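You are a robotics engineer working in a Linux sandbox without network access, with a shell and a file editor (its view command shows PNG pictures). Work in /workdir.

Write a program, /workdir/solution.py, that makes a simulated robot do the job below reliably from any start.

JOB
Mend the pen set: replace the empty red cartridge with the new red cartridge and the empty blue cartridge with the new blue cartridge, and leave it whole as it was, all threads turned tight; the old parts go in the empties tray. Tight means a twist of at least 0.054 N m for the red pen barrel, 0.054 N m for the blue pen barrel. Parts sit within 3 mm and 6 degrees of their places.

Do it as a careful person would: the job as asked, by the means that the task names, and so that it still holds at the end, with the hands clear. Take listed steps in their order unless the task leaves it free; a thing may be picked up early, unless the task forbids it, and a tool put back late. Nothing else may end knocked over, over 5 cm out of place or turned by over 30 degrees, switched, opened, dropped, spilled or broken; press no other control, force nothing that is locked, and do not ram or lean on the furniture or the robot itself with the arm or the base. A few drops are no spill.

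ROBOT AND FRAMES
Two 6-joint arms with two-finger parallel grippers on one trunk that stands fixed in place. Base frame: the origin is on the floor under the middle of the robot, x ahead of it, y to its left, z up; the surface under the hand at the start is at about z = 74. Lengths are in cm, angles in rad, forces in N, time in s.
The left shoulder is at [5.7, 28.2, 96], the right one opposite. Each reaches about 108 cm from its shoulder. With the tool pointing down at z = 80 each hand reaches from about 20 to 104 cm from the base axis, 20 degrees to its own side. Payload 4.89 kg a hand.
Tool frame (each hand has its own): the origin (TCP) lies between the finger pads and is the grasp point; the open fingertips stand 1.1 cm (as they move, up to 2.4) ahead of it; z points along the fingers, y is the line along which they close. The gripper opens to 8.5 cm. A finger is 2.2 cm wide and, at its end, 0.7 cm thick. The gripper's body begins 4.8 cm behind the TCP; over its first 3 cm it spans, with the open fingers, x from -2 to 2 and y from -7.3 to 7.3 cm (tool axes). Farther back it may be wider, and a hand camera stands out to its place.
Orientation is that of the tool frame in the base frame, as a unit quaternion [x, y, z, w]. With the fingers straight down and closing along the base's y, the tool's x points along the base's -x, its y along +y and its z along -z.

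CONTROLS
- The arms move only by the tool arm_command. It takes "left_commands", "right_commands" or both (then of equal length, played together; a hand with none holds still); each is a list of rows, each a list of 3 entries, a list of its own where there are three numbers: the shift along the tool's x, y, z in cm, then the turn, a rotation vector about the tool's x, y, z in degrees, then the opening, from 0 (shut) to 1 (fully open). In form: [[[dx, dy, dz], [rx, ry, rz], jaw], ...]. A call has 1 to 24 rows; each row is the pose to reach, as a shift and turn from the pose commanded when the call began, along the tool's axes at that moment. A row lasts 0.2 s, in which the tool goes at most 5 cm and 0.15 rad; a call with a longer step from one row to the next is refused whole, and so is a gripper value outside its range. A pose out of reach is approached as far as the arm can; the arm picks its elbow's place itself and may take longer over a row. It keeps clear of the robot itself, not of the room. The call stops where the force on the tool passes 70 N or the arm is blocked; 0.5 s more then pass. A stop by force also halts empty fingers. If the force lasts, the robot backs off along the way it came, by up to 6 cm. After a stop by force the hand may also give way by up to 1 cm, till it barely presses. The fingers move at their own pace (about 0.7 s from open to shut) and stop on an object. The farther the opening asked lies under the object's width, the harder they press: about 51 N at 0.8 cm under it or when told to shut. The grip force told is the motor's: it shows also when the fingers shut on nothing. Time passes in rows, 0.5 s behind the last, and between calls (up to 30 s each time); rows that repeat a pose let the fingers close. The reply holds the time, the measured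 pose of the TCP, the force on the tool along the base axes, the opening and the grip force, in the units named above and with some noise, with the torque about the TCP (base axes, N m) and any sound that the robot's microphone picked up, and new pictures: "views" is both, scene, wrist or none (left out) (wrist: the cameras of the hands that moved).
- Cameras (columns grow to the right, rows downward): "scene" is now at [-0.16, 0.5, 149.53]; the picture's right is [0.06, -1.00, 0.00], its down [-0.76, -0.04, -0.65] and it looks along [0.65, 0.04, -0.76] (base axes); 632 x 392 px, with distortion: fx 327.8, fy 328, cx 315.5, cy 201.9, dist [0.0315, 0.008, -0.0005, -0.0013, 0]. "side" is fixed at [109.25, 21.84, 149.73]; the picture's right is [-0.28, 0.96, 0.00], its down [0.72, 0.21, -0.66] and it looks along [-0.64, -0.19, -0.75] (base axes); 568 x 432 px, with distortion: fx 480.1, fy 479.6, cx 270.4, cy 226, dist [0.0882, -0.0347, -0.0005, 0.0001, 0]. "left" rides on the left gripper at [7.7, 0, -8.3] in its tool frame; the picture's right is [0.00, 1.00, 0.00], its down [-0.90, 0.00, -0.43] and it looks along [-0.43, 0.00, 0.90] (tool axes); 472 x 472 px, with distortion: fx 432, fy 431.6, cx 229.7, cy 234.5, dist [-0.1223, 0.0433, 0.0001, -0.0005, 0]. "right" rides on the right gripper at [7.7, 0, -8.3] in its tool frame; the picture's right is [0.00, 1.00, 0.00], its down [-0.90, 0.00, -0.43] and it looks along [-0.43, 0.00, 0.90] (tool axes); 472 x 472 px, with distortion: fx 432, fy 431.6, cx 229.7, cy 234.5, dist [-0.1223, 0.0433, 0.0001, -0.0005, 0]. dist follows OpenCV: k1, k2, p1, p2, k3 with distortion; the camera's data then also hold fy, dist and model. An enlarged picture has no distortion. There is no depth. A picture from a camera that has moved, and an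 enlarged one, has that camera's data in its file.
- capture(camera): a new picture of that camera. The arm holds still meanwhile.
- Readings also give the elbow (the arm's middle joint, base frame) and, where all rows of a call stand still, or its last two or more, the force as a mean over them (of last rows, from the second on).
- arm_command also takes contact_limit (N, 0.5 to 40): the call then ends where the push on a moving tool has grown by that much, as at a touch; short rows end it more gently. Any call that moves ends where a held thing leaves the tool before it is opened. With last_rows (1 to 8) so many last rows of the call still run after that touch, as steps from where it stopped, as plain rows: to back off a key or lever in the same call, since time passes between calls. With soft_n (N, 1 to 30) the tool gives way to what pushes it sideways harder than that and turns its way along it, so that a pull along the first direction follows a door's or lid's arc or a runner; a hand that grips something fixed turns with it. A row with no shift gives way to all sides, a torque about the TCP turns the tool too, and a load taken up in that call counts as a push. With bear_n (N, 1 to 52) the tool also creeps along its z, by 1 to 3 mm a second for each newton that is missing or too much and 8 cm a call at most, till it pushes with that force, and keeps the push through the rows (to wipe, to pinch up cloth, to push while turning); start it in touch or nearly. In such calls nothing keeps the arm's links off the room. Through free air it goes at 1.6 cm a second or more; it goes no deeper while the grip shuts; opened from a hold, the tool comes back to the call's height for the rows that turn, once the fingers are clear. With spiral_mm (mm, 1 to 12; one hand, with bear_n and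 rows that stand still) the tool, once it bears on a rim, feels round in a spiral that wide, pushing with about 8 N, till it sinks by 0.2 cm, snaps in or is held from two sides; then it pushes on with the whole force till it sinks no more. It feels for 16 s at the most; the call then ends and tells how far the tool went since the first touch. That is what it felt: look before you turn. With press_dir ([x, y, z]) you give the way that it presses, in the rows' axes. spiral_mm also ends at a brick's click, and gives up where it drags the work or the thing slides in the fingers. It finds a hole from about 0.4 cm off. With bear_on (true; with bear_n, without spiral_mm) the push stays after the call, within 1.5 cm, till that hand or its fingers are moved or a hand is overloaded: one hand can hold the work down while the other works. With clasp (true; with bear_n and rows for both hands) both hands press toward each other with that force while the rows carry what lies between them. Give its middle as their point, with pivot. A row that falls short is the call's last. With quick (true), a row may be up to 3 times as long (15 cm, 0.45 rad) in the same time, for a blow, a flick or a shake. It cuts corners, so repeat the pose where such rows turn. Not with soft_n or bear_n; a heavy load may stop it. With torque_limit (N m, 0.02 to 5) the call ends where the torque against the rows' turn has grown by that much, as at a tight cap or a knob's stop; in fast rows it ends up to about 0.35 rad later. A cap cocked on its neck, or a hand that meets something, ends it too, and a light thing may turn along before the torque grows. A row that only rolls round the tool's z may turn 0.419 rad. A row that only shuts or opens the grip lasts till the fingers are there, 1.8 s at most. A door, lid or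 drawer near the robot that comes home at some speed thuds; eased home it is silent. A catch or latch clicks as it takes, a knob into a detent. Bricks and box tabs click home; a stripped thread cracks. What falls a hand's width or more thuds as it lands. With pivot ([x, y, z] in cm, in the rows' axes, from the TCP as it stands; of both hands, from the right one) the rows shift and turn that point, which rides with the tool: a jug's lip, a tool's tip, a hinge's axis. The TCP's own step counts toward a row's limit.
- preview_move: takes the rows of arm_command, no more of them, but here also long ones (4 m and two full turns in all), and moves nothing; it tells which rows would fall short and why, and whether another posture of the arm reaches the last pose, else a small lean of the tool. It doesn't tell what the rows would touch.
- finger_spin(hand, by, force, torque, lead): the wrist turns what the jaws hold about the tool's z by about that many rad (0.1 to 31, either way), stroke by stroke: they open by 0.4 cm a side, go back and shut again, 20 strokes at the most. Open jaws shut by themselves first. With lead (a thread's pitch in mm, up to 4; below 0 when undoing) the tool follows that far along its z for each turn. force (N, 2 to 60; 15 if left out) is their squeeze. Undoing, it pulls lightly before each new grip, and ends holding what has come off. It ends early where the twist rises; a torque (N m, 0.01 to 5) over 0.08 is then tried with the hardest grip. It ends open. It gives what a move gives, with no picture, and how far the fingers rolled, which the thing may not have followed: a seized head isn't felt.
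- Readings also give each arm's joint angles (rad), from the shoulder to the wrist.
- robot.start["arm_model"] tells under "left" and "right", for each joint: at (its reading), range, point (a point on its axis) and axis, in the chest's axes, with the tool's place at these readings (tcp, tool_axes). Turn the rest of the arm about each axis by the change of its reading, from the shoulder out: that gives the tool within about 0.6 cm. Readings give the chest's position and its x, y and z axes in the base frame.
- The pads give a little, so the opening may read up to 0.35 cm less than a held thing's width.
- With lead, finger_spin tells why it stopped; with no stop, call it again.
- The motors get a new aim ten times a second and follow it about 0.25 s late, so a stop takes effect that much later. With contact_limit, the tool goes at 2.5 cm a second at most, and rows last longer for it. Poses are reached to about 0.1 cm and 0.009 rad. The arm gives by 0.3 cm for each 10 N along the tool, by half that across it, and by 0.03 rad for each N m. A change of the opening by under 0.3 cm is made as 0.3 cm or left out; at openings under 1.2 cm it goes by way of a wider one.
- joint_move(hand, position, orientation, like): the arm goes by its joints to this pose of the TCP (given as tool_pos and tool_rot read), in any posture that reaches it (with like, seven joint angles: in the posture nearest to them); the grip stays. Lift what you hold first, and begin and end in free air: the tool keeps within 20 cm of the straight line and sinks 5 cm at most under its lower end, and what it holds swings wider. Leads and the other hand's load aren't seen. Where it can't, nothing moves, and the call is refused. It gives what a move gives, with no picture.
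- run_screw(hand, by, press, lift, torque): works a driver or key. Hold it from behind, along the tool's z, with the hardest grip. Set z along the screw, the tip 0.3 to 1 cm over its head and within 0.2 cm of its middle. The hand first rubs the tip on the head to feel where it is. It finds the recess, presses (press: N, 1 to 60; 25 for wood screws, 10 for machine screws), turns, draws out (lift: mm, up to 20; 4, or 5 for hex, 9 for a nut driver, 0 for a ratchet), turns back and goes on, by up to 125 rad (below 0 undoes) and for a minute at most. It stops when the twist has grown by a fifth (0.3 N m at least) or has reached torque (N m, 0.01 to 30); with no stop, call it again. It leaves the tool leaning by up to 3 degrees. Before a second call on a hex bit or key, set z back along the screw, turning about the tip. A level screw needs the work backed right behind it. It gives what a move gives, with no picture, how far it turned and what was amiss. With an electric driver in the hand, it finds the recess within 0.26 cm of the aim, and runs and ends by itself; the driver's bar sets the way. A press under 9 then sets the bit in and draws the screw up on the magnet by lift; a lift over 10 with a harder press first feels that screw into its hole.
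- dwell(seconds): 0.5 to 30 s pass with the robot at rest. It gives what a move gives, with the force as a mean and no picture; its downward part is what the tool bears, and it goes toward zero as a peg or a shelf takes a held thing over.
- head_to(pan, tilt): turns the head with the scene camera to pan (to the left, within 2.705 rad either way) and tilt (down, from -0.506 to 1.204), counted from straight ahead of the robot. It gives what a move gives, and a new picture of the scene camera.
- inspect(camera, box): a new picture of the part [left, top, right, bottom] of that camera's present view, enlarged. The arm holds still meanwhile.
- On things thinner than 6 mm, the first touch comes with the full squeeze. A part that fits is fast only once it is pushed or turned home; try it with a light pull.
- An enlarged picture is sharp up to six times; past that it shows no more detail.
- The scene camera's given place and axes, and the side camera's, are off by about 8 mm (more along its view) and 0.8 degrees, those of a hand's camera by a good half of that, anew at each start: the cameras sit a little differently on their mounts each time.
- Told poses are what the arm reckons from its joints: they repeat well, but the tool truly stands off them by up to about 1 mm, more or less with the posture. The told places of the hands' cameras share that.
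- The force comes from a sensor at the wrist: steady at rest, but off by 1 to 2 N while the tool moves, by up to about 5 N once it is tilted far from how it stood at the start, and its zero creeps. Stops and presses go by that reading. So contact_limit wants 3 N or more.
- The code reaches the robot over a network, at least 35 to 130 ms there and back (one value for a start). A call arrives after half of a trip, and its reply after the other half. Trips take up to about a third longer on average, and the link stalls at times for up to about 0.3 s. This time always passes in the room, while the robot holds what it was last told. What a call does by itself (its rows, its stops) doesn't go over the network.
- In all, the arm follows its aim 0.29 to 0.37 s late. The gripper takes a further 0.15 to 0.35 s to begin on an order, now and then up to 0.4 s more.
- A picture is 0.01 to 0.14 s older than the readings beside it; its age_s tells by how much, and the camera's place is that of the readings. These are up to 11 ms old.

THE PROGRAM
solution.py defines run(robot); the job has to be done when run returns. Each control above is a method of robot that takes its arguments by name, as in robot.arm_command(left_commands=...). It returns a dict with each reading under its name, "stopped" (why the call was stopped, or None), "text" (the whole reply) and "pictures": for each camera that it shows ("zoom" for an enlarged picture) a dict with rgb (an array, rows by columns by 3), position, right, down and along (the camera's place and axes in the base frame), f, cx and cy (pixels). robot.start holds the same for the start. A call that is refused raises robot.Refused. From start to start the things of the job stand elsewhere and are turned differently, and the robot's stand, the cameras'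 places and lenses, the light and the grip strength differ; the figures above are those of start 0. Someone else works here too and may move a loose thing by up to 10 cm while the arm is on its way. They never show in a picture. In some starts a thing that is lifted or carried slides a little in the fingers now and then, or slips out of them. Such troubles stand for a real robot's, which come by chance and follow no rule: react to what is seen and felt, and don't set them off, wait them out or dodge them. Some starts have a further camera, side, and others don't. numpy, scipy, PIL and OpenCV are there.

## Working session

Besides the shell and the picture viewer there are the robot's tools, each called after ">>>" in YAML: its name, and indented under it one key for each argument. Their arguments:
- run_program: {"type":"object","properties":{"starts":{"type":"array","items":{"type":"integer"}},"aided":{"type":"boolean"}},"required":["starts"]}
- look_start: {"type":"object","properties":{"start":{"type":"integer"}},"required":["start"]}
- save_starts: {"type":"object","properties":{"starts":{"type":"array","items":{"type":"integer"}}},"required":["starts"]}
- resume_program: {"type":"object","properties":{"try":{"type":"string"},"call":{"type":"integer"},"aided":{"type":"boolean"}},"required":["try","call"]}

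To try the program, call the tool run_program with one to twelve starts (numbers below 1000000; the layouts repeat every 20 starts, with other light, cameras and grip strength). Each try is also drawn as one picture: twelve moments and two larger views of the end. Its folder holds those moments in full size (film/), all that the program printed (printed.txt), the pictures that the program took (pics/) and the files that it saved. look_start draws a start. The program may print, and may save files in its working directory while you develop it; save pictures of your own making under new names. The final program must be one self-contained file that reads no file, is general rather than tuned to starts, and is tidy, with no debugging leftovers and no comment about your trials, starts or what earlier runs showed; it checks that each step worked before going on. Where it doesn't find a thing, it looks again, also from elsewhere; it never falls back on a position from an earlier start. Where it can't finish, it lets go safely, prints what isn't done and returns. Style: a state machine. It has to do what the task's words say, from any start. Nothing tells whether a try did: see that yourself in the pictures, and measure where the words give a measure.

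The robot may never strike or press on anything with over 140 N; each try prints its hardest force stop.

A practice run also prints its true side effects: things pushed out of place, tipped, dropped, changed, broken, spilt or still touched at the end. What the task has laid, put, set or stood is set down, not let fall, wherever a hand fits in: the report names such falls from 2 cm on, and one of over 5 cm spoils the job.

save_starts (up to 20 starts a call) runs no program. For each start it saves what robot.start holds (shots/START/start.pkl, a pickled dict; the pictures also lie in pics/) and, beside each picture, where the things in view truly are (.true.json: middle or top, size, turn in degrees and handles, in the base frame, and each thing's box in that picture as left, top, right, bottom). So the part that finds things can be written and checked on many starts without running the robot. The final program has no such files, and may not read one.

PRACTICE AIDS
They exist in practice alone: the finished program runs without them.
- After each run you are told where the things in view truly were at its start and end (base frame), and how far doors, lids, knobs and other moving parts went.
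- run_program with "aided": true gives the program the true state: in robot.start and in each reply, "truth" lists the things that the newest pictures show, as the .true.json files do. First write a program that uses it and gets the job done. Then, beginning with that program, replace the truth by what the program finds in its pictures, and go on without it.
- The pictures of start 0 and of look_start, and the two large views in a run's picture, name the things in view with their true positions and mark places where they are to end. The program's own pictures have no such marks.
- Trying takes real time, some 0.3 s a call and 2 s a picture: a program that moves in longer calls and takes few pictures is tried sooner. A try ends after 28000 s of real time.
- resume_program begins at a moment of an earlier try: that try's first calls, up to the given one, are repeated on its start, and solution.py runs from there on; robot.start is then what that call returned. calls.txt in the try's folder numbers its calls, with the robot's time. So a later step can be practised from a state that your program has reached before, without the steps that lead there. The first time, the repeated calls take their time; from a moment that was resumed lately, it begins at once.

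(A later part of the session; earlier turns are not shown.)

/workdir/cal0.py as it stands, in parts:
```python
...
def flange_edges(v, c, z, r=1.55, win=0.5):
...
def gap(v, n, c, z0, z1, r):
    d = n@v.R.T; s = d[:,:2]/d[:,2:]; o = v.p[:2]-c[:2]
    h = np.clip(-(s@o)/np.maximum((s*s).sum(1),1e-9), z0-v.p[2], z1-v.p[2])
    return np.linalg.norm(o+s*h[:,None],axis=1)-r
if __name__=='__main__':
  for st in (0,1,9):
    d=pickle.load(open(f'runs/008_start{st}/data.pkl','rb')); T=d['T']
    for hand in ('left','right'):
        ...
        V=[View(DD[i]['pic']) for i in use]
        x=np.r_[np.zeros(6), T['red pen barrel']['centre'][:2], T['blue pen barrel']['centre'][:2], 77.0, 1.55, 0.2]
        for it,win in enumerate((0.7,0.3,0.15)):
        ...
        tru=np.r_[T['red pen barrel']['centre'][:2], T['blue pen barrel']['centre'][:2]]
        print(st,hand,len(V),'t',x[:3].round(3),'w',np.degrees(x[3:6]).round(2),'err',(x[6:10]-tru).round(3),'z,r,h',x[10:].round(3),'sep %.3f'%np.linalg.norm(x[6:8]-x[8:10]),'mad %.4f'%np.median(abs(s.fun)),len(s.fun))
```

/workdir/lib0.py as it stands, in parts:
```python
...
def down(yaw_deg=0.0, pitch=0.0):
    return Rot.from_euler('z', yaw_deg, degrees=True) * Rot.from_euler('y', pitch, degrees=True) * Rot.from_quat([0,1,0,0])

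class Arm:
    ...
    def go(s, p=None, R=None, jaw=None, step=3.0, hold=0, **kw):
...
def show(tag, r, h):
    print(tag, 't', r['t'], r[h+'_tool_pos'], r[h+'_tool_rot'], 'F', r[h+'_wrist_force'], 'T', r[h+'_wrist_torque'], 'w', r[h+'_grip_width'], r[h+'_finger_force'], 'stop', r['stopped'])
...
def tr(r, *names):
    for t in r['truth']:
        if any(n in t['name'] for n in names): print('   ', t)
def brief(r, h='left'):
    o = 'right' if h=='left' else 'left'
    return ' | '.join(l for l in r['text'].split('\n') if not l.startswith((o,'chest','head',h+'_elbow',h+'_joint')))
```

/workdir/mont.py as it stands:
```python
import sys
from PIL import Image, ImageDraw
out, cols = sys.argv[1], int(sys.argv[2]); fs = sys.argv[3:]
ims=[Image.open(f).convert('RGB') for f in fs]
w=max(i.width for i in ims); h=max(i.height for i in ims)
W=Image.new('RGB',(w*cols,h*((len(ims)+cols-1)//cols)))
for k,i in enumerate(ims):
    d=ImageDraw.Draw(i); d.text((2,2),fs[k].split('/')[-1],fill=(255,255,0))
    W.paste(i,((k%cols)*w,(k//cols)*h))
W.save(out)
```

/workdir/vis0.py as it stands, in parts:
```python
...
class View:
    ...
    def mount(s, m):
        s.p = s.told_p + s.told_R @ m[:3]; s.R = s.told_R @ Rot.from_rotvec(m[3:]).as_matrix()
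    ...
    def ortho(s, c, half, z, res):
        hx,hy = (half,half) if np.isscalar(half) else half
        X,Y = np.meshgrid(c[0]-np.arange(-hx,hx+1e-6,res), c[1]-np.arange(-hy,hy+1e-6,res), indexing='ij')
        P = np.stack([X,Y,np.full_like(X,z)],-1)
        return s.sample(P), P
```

```bash
cd /workdir; cat > cal1.py <<'E'
from cal0 import *
def calib(pics, P0, z0=77.35, fixz=False, verbose=False):
    V=[View(p) for p in pics]
    x=np.r_[np.zeros(6), np.ravel(P0), z0, 1.385]
    for it,win in enumerate((0.8,0.3,0.15)):
        E=[]
        for v in V:
            v.mount(x[:6])
            for j in (0,1): E.append((v,j,flange_edges(v,x[6+2*j:8+2*j],x[10],x[11],win)))
        def res(x):
            for v in V: v.mount(x[:6])
            return np.concatenate([gap(v,n,x[6+2*j:8+2*j],x[10]-0.2,x[10],x[11]) for v,j,n in E])
        def prior(x):
            return np.r_[x[:3]/0.4, x[3:6]/0.008, (np.linalg.norm(x[6:8]-x[8:10])-8.4)/0.005,(x[11]-1.385)/0.01, (x[10]-z0)/(0.001 if fixz else 2)]
        w=1.0
        for k in range(4):
            r=res(x); sc=max(0.015,1.5*np.median(abs(r))); w=1/np.sqrt(1+(r/(2*sc))**2) if (it or k) else np.ones_like(r)
            x=least_squares(lambda x:np.r_[res(x)*w/0.08,prior(x)],x,x_scale='jac',max_nfev=5).x
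    r=res(x)
    if verbose:
        for v,j,n in E:
            if len(n)>10:
                c=least_squares(lambda c:gap(v,n,c,x[10]-.2,x[10],x[11]),x[6+2*j:8+2*j],loss='cauchy',f_scale=.02)
                print('    ',V.index(v),j,len(n),(c.x-x[6+2*j:8+2*j]).round(3),np.median(abs(c.fun)).round(4))
    return x,np.median(abs(r))
if __name__=='__main__':
  for st in (0,1,9):
    d=pickle.load(open(f'runs/008_start{st}/data.pkl','rb')); T=d['T']
    tru=np.r_[T['red pen barrel']['centre'][:2], T['blue pen barrel']['centre'][:2]]
    for hand in ('left','right'):
      DD=[x for x in d['D'] if x['hand']==hand and x['tag']=='stand']
      for use,fz in ((range(10),0), ([0,1,3,5],1), ([0,1,3,5,6,7],0)):
        x,m=calib([DD[i]['pic'] for i in use],tru,fixz=fz,verbose=(st==0 and len(use)==10))
        print(st,hand,len(use),'t',x[:3].round(3),'w',np.degrees(x[3:6]).round(2),'err',(x[6:10]-tru).round(3),'z,r',x[10:].round(3),'mad %.4f'%m)
E
time python3 cal1.py
```

```text
     0 0 65 [-0.002  0.033] 0.0126
     0 1 65 [ 0.007 -0.013] 0.0112
     1 0 65 [ 0.021 -0.013] 0.0078
     1 1 65 [ 0.024 -0.003] 0.0133
     2 0 65 [ 0.   -0.01] 0.0048
     2 1 65 [-0.017 -0.004] 0.01
     3 0 66 [0.006 0.01 ] 0.0073
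     3 1 66 [-0.007 -0.002] 0.0078
     4 0 63 [-0.013 -0.014] 0.0088
     4 1 59 [-0.008  0.003] 0.0099
     5 0 64 [-0.007  0.017] 0.0044
     5 1 65 [-0.028  0.023] 0.0187
     6 0 63 [ 0.006 -0.012] 0.0066
     6 1 62 [ 0.004 -0.011] 0.0106
     7 0 15 [-0.006  0.002] 0.0052
     7 1 65 [-0.004  0.018] 0.0055
     8 0 18 [ 0.014 -0.029] 0.0093
     8 1 65 [ 0.036 -0.001] 0.0086
     9 0 49 [-0.001  0.018] 0.0118
     9 1 22 [-0.016  0.018] 0.0064
0 left 10 t [0.459 0.276 0.344] w [-0.19  0.1  -0.08] err [0.061 0.038 0.03  0.049] z,r [77.334  1.382] mad 0.0137
0 left 4 t [0.441 0.25  0.358] w [-0.24  0.11 -0.06] err [0.068 0.038 0.027 0.049] z,r [77.35   1.379] mad 0.0120
0 left 6 t [0.448 0.258 0.344] w [-0.23  0.08  0.07] err [0.077 0.035 0.017 0.048] z,r [77.349  1.381] mad 0.0127
     0 0 65 [-0.006  0.007] 0.0054
     0 1 66 [ 0.017 -0.01 ] 0.0062
     1 0 38 [-0.016 -0.011] 0.0053
     1 1 64 [-0.009 -0.004] 0.013
     2 0 65 [-0.011  0.009] 0.0025
     2 1 64 [-0.005  0.009] 0.0073
     3 0 67 [0.024 0.007] 0.0047
     3 1 66 [0.037 0.001] 0.0045
     4 0 63 [-0.    -0.005] 0.0054
     4 1 64 [0.013 0.003] 0.0078
     5 0 41 [0.019 0.   ] 0.0089
     5 1 43 [0.011 0.   ] 0.0086
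     6 0 63 [-0.002 -0.027] 0.0099
     6 1 62 [-0.004 -0.008] 0.0075
     7 0 16 [-0.014  0.013] 0.0038
     7 1 65 [-0.014  0.022] 0.0063
     8 0 23 [-0.041 -0.048] 0.0077
     8 1 64 [-0.022 -0.013] 0.0077
     9 0 46 [0.019 0.005] 0.0196
     9 1 22 [-0.011 -0.042] 0.0063
0 right 10 t [ 0.302  0.166 -1.02 ] w [ 0.18 -0.45  0.12] err [-0.084  0.046 -0.123  0.058] z,r [77.187  1.383] mad 0.0129
0 right 4 t [ 0.254  0.143 -1.139] w [ 0.02 -0.29 -0.17] err [-0.1    0.053 -0.08   0.062] z,r [77.35   1.384] mad 0.0087
0 right 6 t [ 0.278  0.118 -1.038] w [ 0.07 -0.35 -0.09] err [-0.095  0.05  -0.098  0.06 ] z,r [77.197  1.384] mad 0.0133
1 left 10 t [-0.321  0.188  0.8  ] w [-0.02 -0.19 -0.13] err [-0.047  0.064 -0.023  0.061] z,r [77.397  1.38 ] mad 0.0135
1 left 4 t [-0.314  0.144  0.873] w [-0.04 -0.24 -0.04] err [-0.038  0.058 -0.028  0.057] z,r [77.35  1.38] mad 0.0083
1 left 6 t [-0.316  0.191  0.792] w [-0.02 -0.23 -0.03] err [-0.038  0.055 -0.032  0.055] z,r [77.422  1.38 ] mad 0.0124
1 right 10 t [0.443 0.194 0.579] w [ 0.09 -0.12 -0.21] err [0.027 0.104 0.052 0.101] z,r [77.348  1.381] mad 0.0114
1 right 4 t [0.439 0.196 0.587] w [ 0.1  -0.15 -0.15] err [0.028 0.102 0.05  0.099] z,r [77.35   1.382] mad 0.0090
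1 right 6 t [0.457 0.213 0.58 ] w [ 0.12 -0.18 -0.11] err [0.031 0.096 0.041 0.095] z,r [77.36   1.382] mad 0.0108
9 left 10 t [-0.195  0.083 -0.029] w [-0.25  0.29  0.22] err [-0.05  -0.017 -0.073  0.083] z,r [77.319  1.385] mad 0.0108
9 left 4 t [-0.183  0.057 -0.051] w [-0.32  0.28  0.17] err [-0.048 -0.012 -0.067  0.082] z,r [77.35   1.385] mad 0.0070
9 left 6 t [-0.192  0.079 -0.065] w [-0.29  0.3   0.18] err [-0.051 -0.011 -0.07   0.084] z,r [77.357  1.386] mad 0.0084
9 right 10 t [-0.067 -0.078  0.636] w [ 0.47 -0.15  0.07] err [0.042 0.098 0.005 0.218] z,r [77.153  1.387] mad 0.0106
9 right 4 t [-0.05   0.033  0.459] w [ 0.54 -0.16 -0.07] err [0.028 0.102 0.002 0.206] z,r [77.35  1.39] mad 0.0055
9 right 6 t [-0.058 -0.033  0.605] w [ 0.55 -0.17  0.05] err [ 0.031  0.096 -0.007  0.217] z,r [77.173  1.389] mad 0.0078
real	0m5.925s
user	0m9.166s
sys	0m0.124s
```

```bash
cd /workdir; cat > m1.py <<'E'
from cal1 import *
st=0
d=pickle.load(open(f'runs/008_start{st}/data.pkl','rb')); T=d['T']
tru=np.r_[T['red pen barrel']['centre'][:2], T['blue pen barrel']['centre'][:2]]
M={}
for hand in ('left','right'):
    DD=[x for x in d['D'] if x['hand']==hand and x['tag']=='stand']
    x,m=calib([q['pic'] for q in DD],tru,fixz=True); M[hand]=x[:6]
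rows=[]
for tag,hand,zs,half in (('barrel rest','left',(75.8,77.6),(3.5,6.5)),('cartridge holder','right',(76.5,79.0),(5,6.5))):
    DD=[x for x in d['D'] if x['hand']==hand and x['tag']==tag]
    for z in zs:
        ims=[np.nan_to_num(View(q['pic'],M[hand]).ortho(T[tag]['centre'],half,z,0.03)[0]) for q in DD]
        for im in ims:
            h,w=im.shape[:2]
            for k in range(-6,7):
                cv2.line(im,(int(w/2+k/0.03),0),(int(w/2+k/0.03),8),(255,255,0),1)
                cv2.line(im,(0,int(h/2+k/0.03)),(8,int(h/2+k/0.03)),(255,255,0),1)
        rows.append(np.hstack(ims))
Image.fromarray(np.vstack(rows).astype(np.uint8)).save('v/a.png')
E
python3 m1.py
```

```text
(no output)
```

View /workdir/v/a.png

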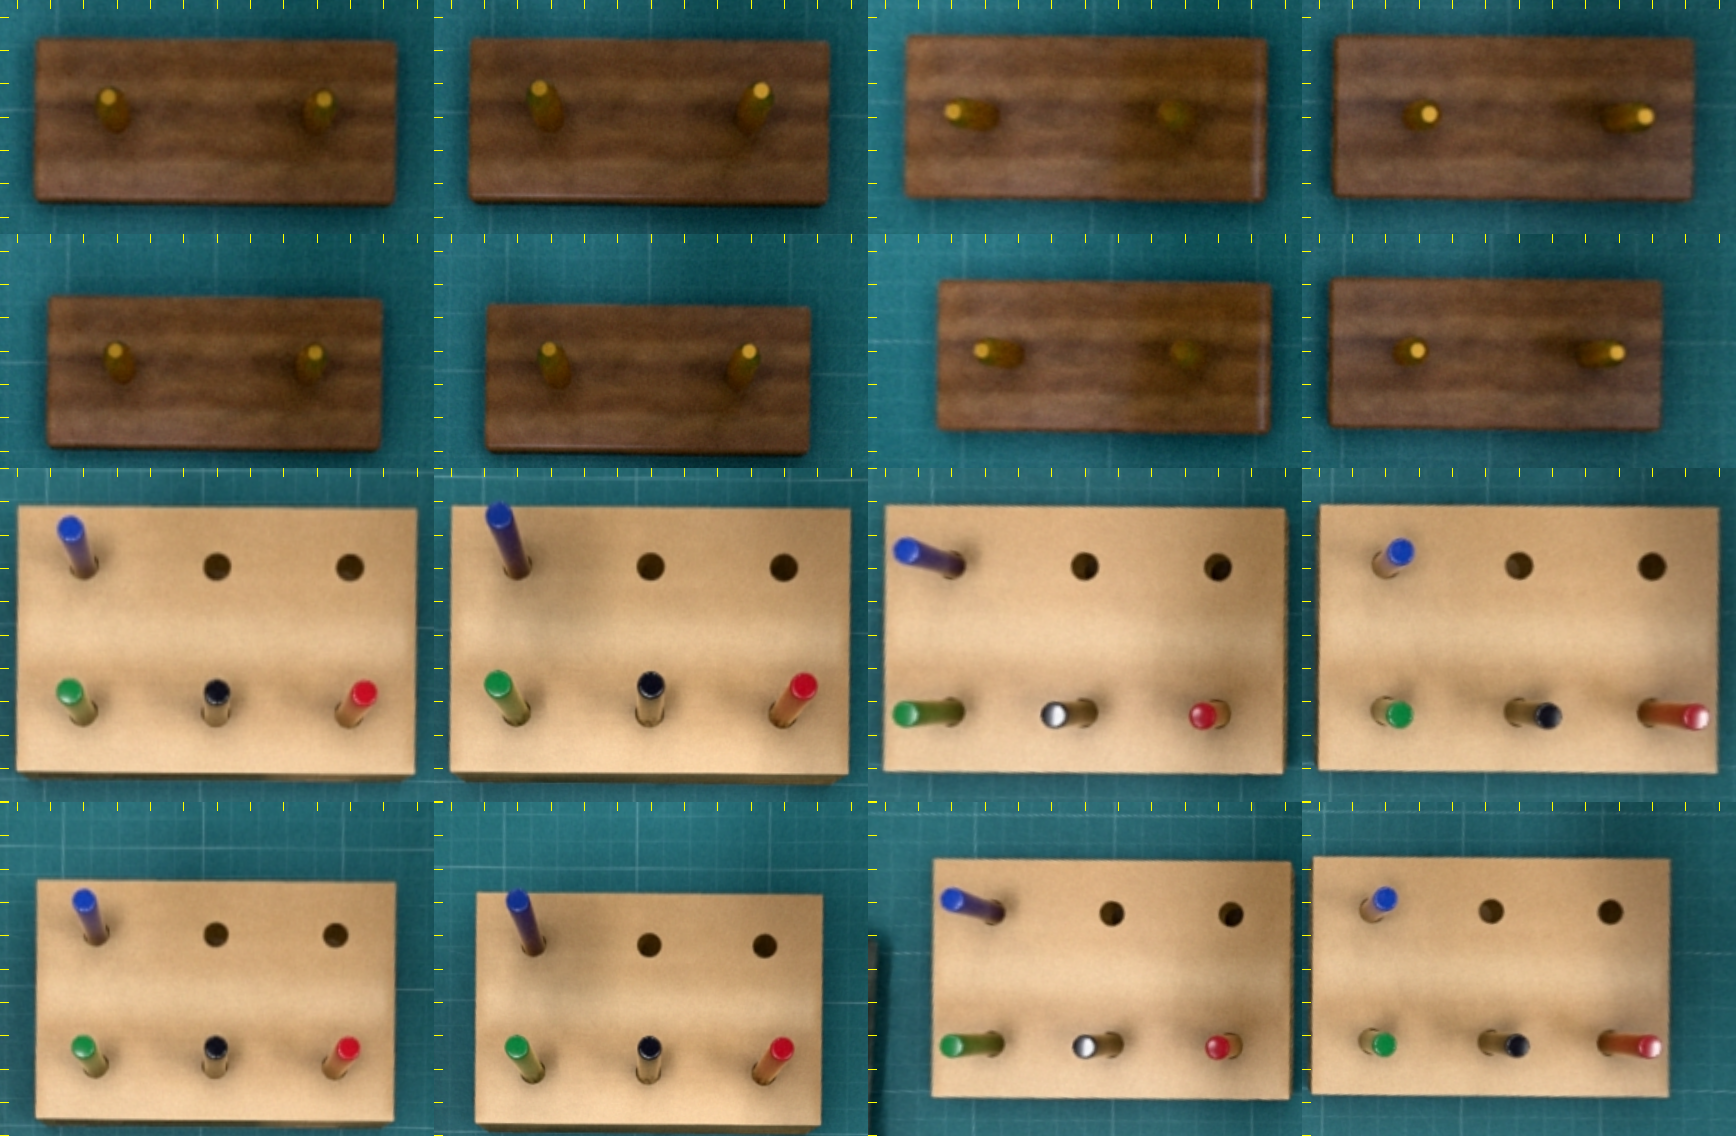

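```bash
cd /workdir; cat lib0.py > solution.py; cat >> solution.py <<'E'
def run(robot):
    L = Arm(robot,'left'); R = Arm(robot,'right'); R.R=down(0); R.jaw=0.3; L.jaw=0; L.R=down(0)
    r = R.go([60.9,9.25,95]); r = R.go(R=down(87))
    r = L.go([69.7,30.4,90]); r = L.go([69.7,30.4,83], views='wrist'); show('over', r,'left'); tr(r,'red pen')
    r = L.go([69.7,30.4,79.5], step=0.3, contact_limit=4); show('peg', r,'left'); print(brief(r))
    r = L.go(jaw=0.35, hold=1, views='wrist'); show('open', r,'left'); tr(r,'red pen','rest')
    r = L.go([69.7,30.4,92], step=2); r = L.go(jaw=0)
    S=np.array([60.7,5.0,77.15]); u=np.array([0.052,0.9986,0]); a=40
    Rh = Rot.from_euler('z',-3,degrees=True)*Rot.from_euler('x',-a,degrees=True)*down(0)
    print(Rh.apply([0,0,1]))
    tip = S+u*7.0
    p = tip - Rh.apply([0,0,2.4]) + [0,0,0.45]
    r = L.go(p+u*5+[0,0,8], Rh); show('h', r,'left')
    r = L.go(p+[0,0,0.8], step=2); show('h', r,'left')
    dn = list(Rh.inv().apply([0,0,-1]))
    r = L.go(p-[0,0,1], step=0.2, contact_limit=4); show('touch', r,'left'); print(brief(r))
    r = robot.arm_command(left_commands=[[[0,0,0],[0,0,0],0]]*6, bear_n=25, press_dir=dn, bear_on=True); print(brief(r))
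    r = R.go([60.9,9.25,84.3], step=1, views='both'); show('r', r, 'right'); show('l', r, 'left')
    r = R.go(jaw=0.0, hold=2); show('grip', r, 'right')
    r = robot.inspect(camera='scene', box=[240,130,360,230])
    r = robot.inspect(camera='side', box=[200,170,380,320])
    for i in range(14):
        r = R.go(R.p+[0,0,0.1], hold=2); show('pull', r, 'right'); print(r.get('right_mean force'), r['left_wrist_force'], r['left_tool_pos'], [(k,r[k]) for k in r if 'sound' in k or 'hear' in k])
    r = R.go(R.p+[0,0,1], step=0.5, views='wrist'); show('pull', r, 'right'); tr(r,'red','stand')
    r = robot.inspect(camera='right', box=[170,200,290,320])
    r = R.go(R.p+[0,0,2], step=0.5, views='wrist'); show('pull', r, 'right'); tr(r,'red','stand')
    r = robot.inspect(camera='right', box=[170,200,290,320])
    r = robot.inspect(camera='side', box=[240,220,320,300])
E
```

```text
(no output)
```

>>> resume_program:
  try: "005_start0"
  call: 21
  aided: true

```text
start 0: the program ran to its end; ended at 200 s after 35 calls; force stops 0; side effects: tp stand is still touched; tp dry red is still touched; picture: runs/009_start0/film.png
truly, at the start (base frame, cm): pen stand middle [60.7, 5.0, 77.3], turned -93.0 degrees; red nib section middle [60.9, 9.2, 79.3], turned -93.0 degrees; red cartridge middle [61.3, -17.0, 77.1], turned -91.0 degrees; red pen barrel middle [60.9, 9.2, 84.2], turned -93.0 degrees; blue nib section middle [60.5, 0.8, 79.3], turned -93.0 degrees; blue cartridge middle [65.8, -9.1, 77.1], turned -91.0 degrees; blue pen barrel middle [60.5, 0.8, 84.2], turned -93.0 degrees; empties tray top [59.6, 27.5, 75.2], turned -91.0 degrees; black cartridge middle [61.4, -13.0, 77.1], turned -91.0 degrees; green cartridge middle [61.4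, -9.0, 77.1], turned -91.0 degrees; cartridge holder middle [63.6, -13.0, 75.6], turned -91.0 degrees; empties tray middle [59.6, 27.5, 76.0], turned -91.0 degrees; teal work mat middle [62.8, 7.5, 74.4], turned -91.0 degrees; barrel rest middle [69.6, 27.4, 76.2], turned -91.0 degrees; tester pen leaflet middle [89.7, 8.3, 87.3], turned -89.0 degrees
truly, at the end (base frame, cm): pen stand middle [60.8, 5.0, 77.3], turned -93.0 degrees; red nib section middle [61.0, 9.2, 79.2], turned -93.0 degrees; red cartridge middle [61.4, -17.0, 77.1], turned -91.0 degrees; red pen barrel middle [69.7, 30.4, 79.2], turned -107.0 degrees; blue nib section middle [60.6, 0.8, 79.2], turned -93.0 degrees; blue cartridge middle [65.9, -9.1, 77.1], turned -91.0 degrees; blue pen barrel middle [60.6, 0.8, 84.2], turned -93.0 degrees; empty red cartridge middle [61.0, 9.2, 86.3], turned -93.0 degrees; empties tray top [59.6, 27.5, 75.2], turned -91.0 degrees; teal work mat middle [62.9, 7.5, 74.4], turned -91.0 degrees; empties tray middle [59.6, 27.5, 76.0], turned -91.0 degrees; barrel rest middle [69.6, 27.4, 76.2], turned -91.0 degrees; green cartridge middle [61.5, -9.0, 77.1], turned -91.0 degrees; black cartridge middle [61.4, -13.0, 77.1], turned -91.0 degrees; cartridge holder middle [63.6, -13.0, 75.6], turned -91.0 degrees; tester pen leaflet middle [89.7, 8.3, 87.3], turned -89.0 degrees
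 stop None
[1.81, 0.23, 0.03] [-2.4, -1.6, 24.8] [61.24, 13.51, 79.04] []
pull t 192.9 [60.96, 9.14, 85.3] [-0.688, 0.725, -0.001, 0.001] F [1.6, 0.2, -1.0] T [0.01, -0.14, -0.01] w 0.73 51.2 stop None
[1.77, 0.14, -0.96] [-2.6, -1.5, 24.9] [61.24, 13.51, 79.04] []
pull t 194.2 [60.94, 9.17, 85.51] [-0.688, 0.726, -0.001, -0.001] F [0.0, 0.0, -0.2] T [-0.01, 0.0, -0.02] w 0.73 50.5 stop None
[0.43, -0.09, -0.27] [-2.2, -1.6, 24.8] [61.25, 13.51, 79.04] []
pull t 195.6 [60.99, 9.14, 85.56] [-0.688, 0.726, -0.001, -0.001] F [-0.1, -0.2, -0.4] T [0.03, -0.02, -0.01] w 0.73 50.7 stop None
[-0.16, -0.15, -0.08] [-2.3, -1.5, 24.7] [61.25, 13.51, 79.04] []
pull t 196.9 [60.94, 9.15, 85.71] [-0.688, 0.726, -0.001, 0.0] F [-0.1, -0.3, -0.1] T [0.03, -0.02, -0.02] w 0.73 50.9 stop None
[-0.19, -0.21, -0.21] [-1.8, -1.6, 24.6] [61.25, 13.51, 79.04] []
pull t 198.3 [60.96, 9.21, 86.7] [-0.688, 0.726, -0.001, -0.001] F [0.0, -0.2, -0.2] T [0.03, 0.0, -0.02] w 0.73 50.3 stop None
    {'name': 'pen stand', 'centre': [60.8, 5.0, 77.3], 'size': [18.0, 10.0, 5.0], 'yaw': -93.0, 'tilt': 0, 'foot_top_z': [74.8, 79.8]}
    {'name': 'red nib section', 'centre': [61.0, 9.2, 79.2], 'size': [1.6, 1.5, 4.1], 'yaw': -93.0, 'tilt': 0, 'foot_top_z': [77.2, 81.3]}
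    {'name': 'red cartridge', 'centre': [61.4, -17.0, 77.1], 'size': [0.7, 0.7, 3.8], 'yaw': -91.0, 'tilt': 0, 'foot_top_z': [75.2, 79.0]}
    {'name': 'red pen barrel', 'centre': [69.7, 30.4, 79.2], 'size': [1.6, 1.5, 7.2], 'yaw': -107.0, 'tilt': 0, 'foot_top_z': [75.6, 82.8]}
    {'name': 'empty red cartridge', 'centre': [61.0, 9.2, 84.3], 'size': [0.7, 0.7, 3.8], 'yaw': -93.0, 'tilt': 0, 'foot_top_z': [82.4, 86.2]}
pull t 200.1 [60.91, 9.19, 88.68] [-0.688, 0.726, -0.001, 0.0] F [0.2, -0.1, -0.4] T [0.01, 0.03, -0.03] w 0.73 50.6 stop None
    {'name': 'pen stand', 'centre': [60.8, 5.0, 77.3], 'size': [18.0, 10.0, 5.0], 'yaw': -93.0, 'tilt': 0, 'foot_top_z': [74.8, 79.8]}
    {'name': 'red nib section', 'centre': [61.0, 9.2, 79.2], 'size': [1.6, 1.5, 4.1], 'yaw': -93.0, 'tilt': 0, 'foot_top_z': [77.2, 81.3]}
    {'name': 'red cartridge', 'centre': [61.4, -17.0, 77.1], 'size': [0.7, 0.7, 3.8], 'yaw': -91.0, 'tilt': 0, 'foot_top_z': [75.2, 79.0]}
    {'name': 'red pen barrel', 'centre': [69.7, 30.4, 79.2], 'size': [1.6, 1.5, 7.2], 'yaw': -107.0, 'tilt': 0, 'foot_top_z': [75.6, 82.8]}
    {'name': 'empty red cartridge', 'centre': [61.0, 9.2, 86.3], 'size': [0.7, 0.7, 3.8], 'yaw': -93.0, 'tilt': 0, 'foot_top_z': [84.4, 88.2]}
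```

```bash
cd /workdir; cat runs/009*/printed.txt | grep -v "'red cartridge"; P=runs/009_start0/pics; python3 mont.py v/a.png 4 $(ls $P/*.png | grep -v 000_)
```

```text
over t 156.2 [69.77, 30.43, 82.99] [0.0, 1.0, 0.001, 0.001] F [0.5, 0.0, 0.2] T [0.01, 0.06, 0.03] w 1.49 51.3 stop None
    {'name': 'red pen barrel', 'centre': [69.7, 30.3, 82.1], 'size': [1.6, 1.5, 7.2], 'yaw': -107.0, 'tilt': 0, 'foot_top_z': [78.5, 85.8]}
peg t 159.2 [69.78, 30.46, 80.07] [0.0, 1.0, 0.001, 0.002] F [0.1, 0.2, 0.8] T [-0.01, -0.03, 0.03] w 1.49 50.6 stop stopped in row 12 (left hand): the force on the tool changed by as much as was asked; the commanded pose now lies on the row's line, as far along as the tool got
t: 159.2 | left_tool_pos: [69.78, 30.46, 80.07] | left_tool_rot: [0.0, 1.0, 0.001, 0.002] | left_wrist_force: [0.1, 0.2, 0.8] | left_wrist_torque: [-0.01, -0.03, 0.03] | left_grip_width: 1.49 | left_finger_force: 50.6 | left joints allow a turn about the tool's z of: [2.967, -2.967] | stopped in row 12 (left hand): the force on the tool changed by as much as was asked; the commanded pose now lies on the row's line, as far along as the tool got
open t 160.8 [69.78, 30.46, 80.08] [0.0, 1.0, 0.001, 0.002] F [0.1, 0.1, 0.1] T [-0.02, 0.02, 0.02] w 3.0 0.1 stop None
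    {'name': 'red pen barrel', 'centre': [69.7, 30.4, 79.2], 'size': [1.6, 1.5, 7.2], 'yaw': -107.0, 'tilt': 0, 'foot_top_z': [75.6, 82.8]}
    {'name': 'barrel rest', 'centre': [69.6, 27.4, 76.2], 'size': [11.0, 5.0, 2.8], 'yaw': -91.0, 'tilt': 0, 'foot_top_z': [74.8, 77.6]}
[-0.0336409  -0.64190669 -0.76604444]
h t 166.0 [61.46, 18.5, 87.48] [0.023, 0.939, -0.342, -0.008] F [1.2, -0.2, 0.1] T [0.05, 0.15, -0.07] w 0.0 40.5 stop None
h t 167.8 [61.16, 13.5, 80.31] [0.024, 0.939, -0.342, -0.009] F [0.9, -0.8, 0.1] T [0.12, 0.12, -0.05] w 0.0 41.3 stop None
touch t 170.1 [61.17, 13.5, 79.1] [0.023, 0.939, -0.343, -0.01] F [0.1, -0.9, 0.7] T [0.04, 0.02, 0.02] w 0.0 41.2 stop stopped in row 9 (left hand): the force on the tool changed by as much as was asked; the commanded pose now lies on the row's line, as far along as the tool got
t: 170.1 | left_tool_pos: [61.17, 13.5, 79.1] | left_tool_rot: [0.023, 0.939, -0.343, -0.01] | left_wrist_force: [0.1, -0.9, 0.7] | left_wrist_torque: [0.04, 0.02, 0.02] | left_grip_width: 0.0 | left_finger_force: 41.2 | left joints allow a turn about the tool's z of: [2.967, -3.142] | stopped in row 9 (left hand): the force on the tool changed by as much as was asked; the commanded pose now lies on the row's line, as far along as the tool got
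t: 172.0 | left_tool_pos: [61.18, 13.53, 79.05] | left_tool_rot: [0.024, 0.937, -0.348, -0.009] | left_wrist_force: [-5.1, -1.5, 25.5] | left_mean force: [-4.83, -1.13, 21.19] | left_still pressing with: 25 | left_wrist_torque: [-0.14, 0.25, -0.06] | left_grip_width: 0.0 | left_finger_force: 41.0 | left joints allow a turn about the tool's z of: [2.967, -3.142]
r t 175.9 [60.95, 9.16, 84.31] [-0.688, 0.725, -0.001, -0.001] F [-0.1, -0.3, 0.5] T [0.01, -0.03, 0.01] w 2.57 0.1 stop None
l t 175.9 [61.21, 13.53, 79.05] [0.024, 0.937, -0.348, -0.009] F [-4.7, -1.5, 25.5] T [-0.14, 0.23, -0.06] w 0.0 40.9 stop None
grip t 177.9 [60.93, 9.15, 84.33] [-0.688, 0.725, 0.0, -0.001] F [-2.2, 0.1, 2.1] T [-0.03, 0.02, 0.0] w 0.73 50.4 stop None
pull t 179.3 [60.94, 9.15, 84.33] [-0.688, 0.725, 0.0, -0.001] F [-2.2, 0.1, -0.7] T [-0.01, 0.04, 0.01] w 0.73 50.5 stop None
[-2.18, 0.19, -0.25] [-3.7, -1.8, 24.9] [61.2, 13.51, 79.04] []
pull t 180.7 [60.95, 9.15, 84.33] [-0.688, 0.725, 0.0, -0.001] F [-2.7, 0.0, -3.7] T [0.0, 0.01, 0.01] w 0.73 51.1 stop None
[-2.38, 0.17, -3.32] [-3.9, -1.5, 25.2] [61.21, 13.51, 79.04] []
pull t 182.1 [60.94, 9.15, 84.34] [-0.688, 0.725, -0.001, 0.001] F [0.9, 0.5, -6.9] T [0.0, -0.1, 0.0] w 0.73 50.8 stop None
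[0.62, 0.69, -6.46] [-4.1, -1.5, 25.5] [61.21, 13.51, 79.04] []
pull t 183.4 [60.96, 9.15, 84.34] [-0.688, 0.725, 0.0, -0.001] F [-2.0, 0.2, -9.7] T [-0.02, 0.03, 0.0] w 0.73 51.0 stop None
[-1.44, 0.15, -9.37] [-3.4, -1.8, 25.5] [61.22, 13.51, 79.04] []
pull t 184.8 [60.96, 9.16, 84.37] [-0.688, 0.725, -0.001, 0.001] F [1.1, 0.4, -12.1] T [0.01, -0.03, 0.01] w 0.73 50.8 stop None
[0.43, 0.61, -12.21] [-3.9, -1.7, 25.7] [61.23, 13.51, 79.04] []
pull t 186.1 [60.94, 9.17, 84.49] [-0.688, 0.725, -0.001, 0.001] F [1.5, 0.3, -12.4] T [0.01, -0.08, -0.01] w 0.73 51.1 stop None
[1.42, 0.33, -12.41] [-3.7, -1.5, 25.5] [61.23, 13.51, 79.04] []
pull t 187.5 [60.96, 9.16, 84.63] [-0.688, 0.725, -0.001, 0.001] F [1.8, 0.1, -12.6] T [0.05, -0.03, -0.02] w 0.73 50.9 stop None
[1.78, 0.13, -12.54] [-3.7, -1.6, 25.5] [61.24, 13.51, 79.04] []
pull t 188.8 [60.96, 9.16, 84.66] [-0.688, 0.725, -0.001, 0.001] F [1.8, 0.2, -12.5] T [0.03, -0.03, -0.02] w 0.73 50.7 stop None
[1.8, 0.13, -12.52] [-3.2, -1.9, 25.6] [61.24, 13.51, 79.04] []
pull t 190.2 [60.97, 9.14, 85.3] [-0.688, 0.725, -0.001, 0.001] F [1.0, -0.3, 1.3] T [0.0, -0.07, -0.01] w 0.73 50.5 stop None
[0.3, -0.71, -2.14] [-2.5, -1.7, 24.8] [61.24, 13.51, 79.04] [('heard', 'pop')]
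pull t 191.5 [60.96, 9.14, 85.3] [-0.688, 0.725, -0.001, 0.001] F [1.8, 0.2, -0.7] T [0.04, -0.14, -0.02] w 0.73 50.9 stop None
[1.81, 0.23, 0.03] [-2.4, -1.6, 24.8] [61.24, 13.51, 79.04] []
pull t 192.9 [60.96, 9.14, 85.3] [-0.688, 0.725, -0.001, 0.001] F [1.6, 0.2, -1.0] T [0.01, -0.14, -0.01] w 0.73 51.2 stop None
[1.77, 0.14, -0.96] [-2.6, -1.5, 24.9] [61.24, 13.51, 79.04] []
pull t 194.2 [60.94, 9.17, 85.51] [-0.688, 0.726, -0.001, -0.001] F [0.0, 0.0, -0.2] T [-0.01, 0.0, -0.02] w 0.73 50.5 stop None
[0.43, -0.09, -0.27] [-2.2, -1.6, 24.8] [61.25, 13.51, 79.04] []
pull t 195.6 [60.99, 9.14, 85.56] [-0.688, 0.726, -0.001, -0.001] F [-0.1, -0.2, -0.4] T [0.03, -0.02, -0.01] w 0.73 50.7 stop None
[-0.16, -0.15, -0.08] [-2.3, -1.5, 24.7] [61.25, 13.51, 79.04] []
pull t 196.9 [60.94, 9.15, 85.71] [-0.688, 0.726, -0.001, 0.0] F [-0.1, -0.3, -0.1] T [0.03, -0.02, -0.02] w 0.73 50.9 stop None
[-0.19, -0.21, -0.21] [-1.8, -1.6, 24.6] [61.25, 13.51, 79.04] []
pull t 198.3 [60.96, 9.21, 86.7] [-0.688, 0.726, -0.001, -0.001] F [0.0, -0.2, -0.2] T [0.03, 0.0, -0.02] w 0.73 50.3 stop None
    {'name': 'pen stand', 'centre': [60.8, 5.0, 77.3], 'size': [18.0, 10.0, 5.0], 'yaw': -93.0, 'tilt': 0, 'foot_top_z': [74.8, 79.8]}
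    {'name': 'red nib section', 'centre': [61.0, 9.2, 79.2], 'size': [1.6, 1.5, 4.1], 'yaw': -93.0, 'tilt': 0, 'foot_top_z': [77.2, 81.3]}
    {'name': 'red pen barrel', 'centre': [69.7, 30.4, 79.2], 'size': [1.6, 1.5, 7.2], 'yaw': -107.0, 'tilt': 0, 'foot_top_z': [75.6, 82.8]}
    {'name': 'empty red cartridge', 'centre': [61.0, 9.2, 84.3], 'size': [0.7, 0.7, 3.8], 'yaw': -93.0, 'tilt': 0, 'foot_top_z': [82.4, 86.2]}
pull t 200.1 [60.91, 9.19, 88.68] [-0.688, 0.726, -0.001, 0.0] F [0.2, -0.1, -0.4] T [0.01, 0.03, -0.03] w 0.73 50.6 stop None
    {'name': 'pen stand', 'centre': [60.8, 5.0, 77.3], 'size': [18.0, 10.0, 5.0], 'yaw': -93.0, 'tilt': 0, 'foot_top_z': [74.8, 79.8]}
    {'name': 'red nib section', 'centre': [61.0, 9.2, 79.2], 'size': [1.6, 1.5, 4.1], 'yaw': -93.0, 'tilt': 0, 'foot_top_z': [77.2, 81.3]}
    {'name': 'red pen barrel', 'centre': [69.7, 30.4, 79.2], 'size': [1.6, 1.5, 7.2], 'yaw': -107.0, 'tilt': 0, 'foot_top_z': [75.6, 82.8]}
    {'name': 'empty red cartridge', 'centre': [61.0, 9.2, 86.3], 'size': [0.7, 0.7, 3.8], 'yaw': -93.0, 'tilt': 0, 'foot_top_z': [84.4, 88.2]}
```

View /workdir/v/a.png

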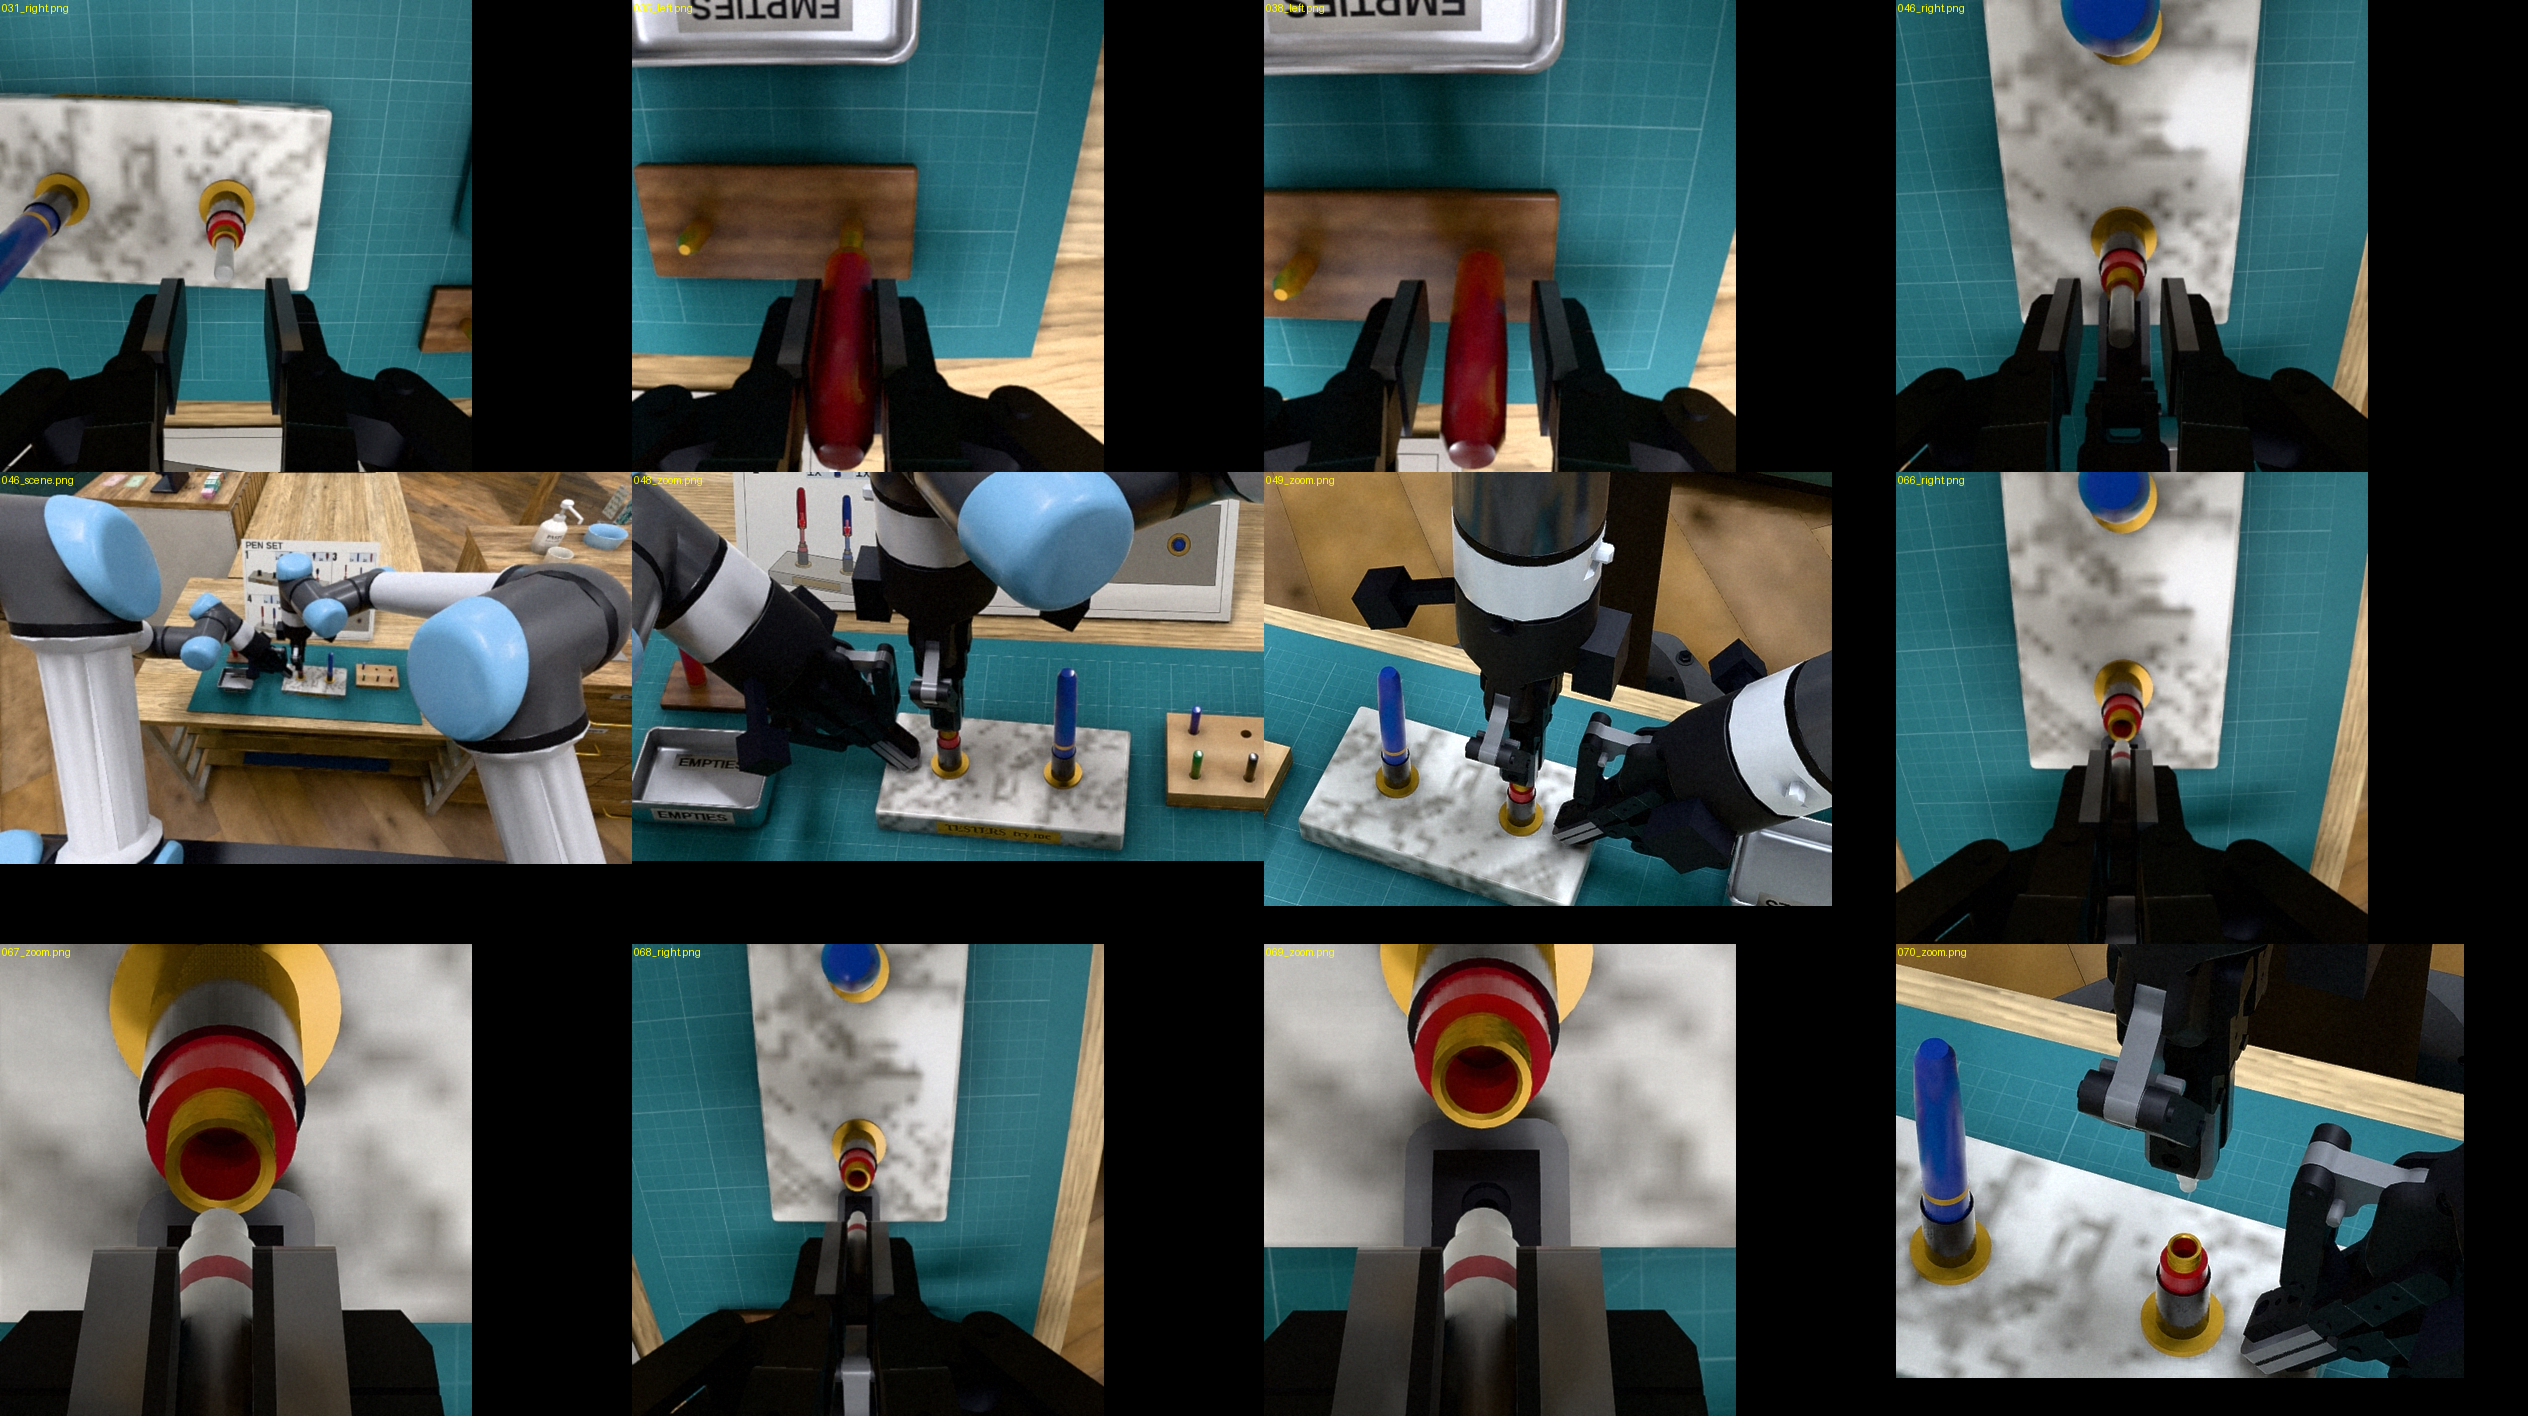

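```bash
cd /workdir; tail -4 runs/009_start0/calls.txt; cat >> lib0.py <<'E'
def mini(tag, r, h):
    extra = {k:v for k,v in r.items() if k not in ('text','pictures','truth','t','stopped') and not k.startswith(('left_','right_','chest','head'))}
    print(tag, 't', r['t'], r[h+'_tool_pos'], 'F', r[h+'_wrist_force'], r.get(h+'_mean force',''), 'T', r[h+'_wrist_torque'], 'w', r[h+'_grip_width'], r[h+'_finger_force'], (r['stopped'] or '')[:90], extra or '')
def tr(r, *names):
    for t in r['truth']:
        if t['name'] in names and 'centre' in t: print('   ', t['name'], t['centre'], 'yaw', t['yaw'], 'tilt', t['tilt'], t['foot_top_z'])
E
cat lib0.py > solution.py; cat >> solution.py <<'E'
def run(robot):
    L = Arm(robot,'left'); R = Arm(robot,'right'); R.R=down(87); R.jaw=0; L.jaw=0
    r = R.go([60.9,9.25,95]); 
    r = L.go(L.p+[0,3,5], step=1.5); mini('L', r, 'left')
    r = L.go([45,45,100], down(0), step=4)
    r = R.go([59.6,25.3,95], step=4); r = R.go([59.6,25.3,81]); 
    r = R.go([59.6,25.3,78.8], step=0.3, contact_limit=3); mini('tray', r, 'right')
    r = R.go(jaw=0.25, hold=1); mini('open', r, 'right')
    r = R.go([59.6,25.3,95], views='wrist'); tr(r,'empty red cartridge')
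    r = R.go([61.4,-17,95], down(0), step=4); r = R.go([61.4,-17,79.5], step=2, views='wrist'); tr(r,'red cartridge')
    r = R.go(jaw=0, hold=2); mini('grip', r, 'right')
    r = R.go(R.p+[0,0,0.5], step=0.25, hold=2); mini('lift', r, 'right')
    r = R.go(R.p+[0,0,3], step=1, views='wrist'); mini('lift', r, 'right'); tr(r,'red cartridge','cartridge holder')
    r = robot.inspect(camera='right', box=[170,220,290,370])
    r = R.go([61.4,-17,94]); r = R.go([61,9.2,94]); r = R.go([61,9.2,86.5], views='wrist'); tr(r,'red cartridge','red nib section')
    r = robot.inspect(camera='right', box=[170,220,290,370])
    for i in range(22):
        r = R.go([61,9.2,85.8-0.1*i], hold=2); mini('push', r, 'right')
        if r['right_wrist_force'][2]>35: break
    r = robot.capture(camera='right'); tr(r,'red cartridge','red nib section')
E
```

```text
53 198.3 s inspect
54 200.1 s arm_command
55 200.1 s inspect
56 200.2 s inspect
```

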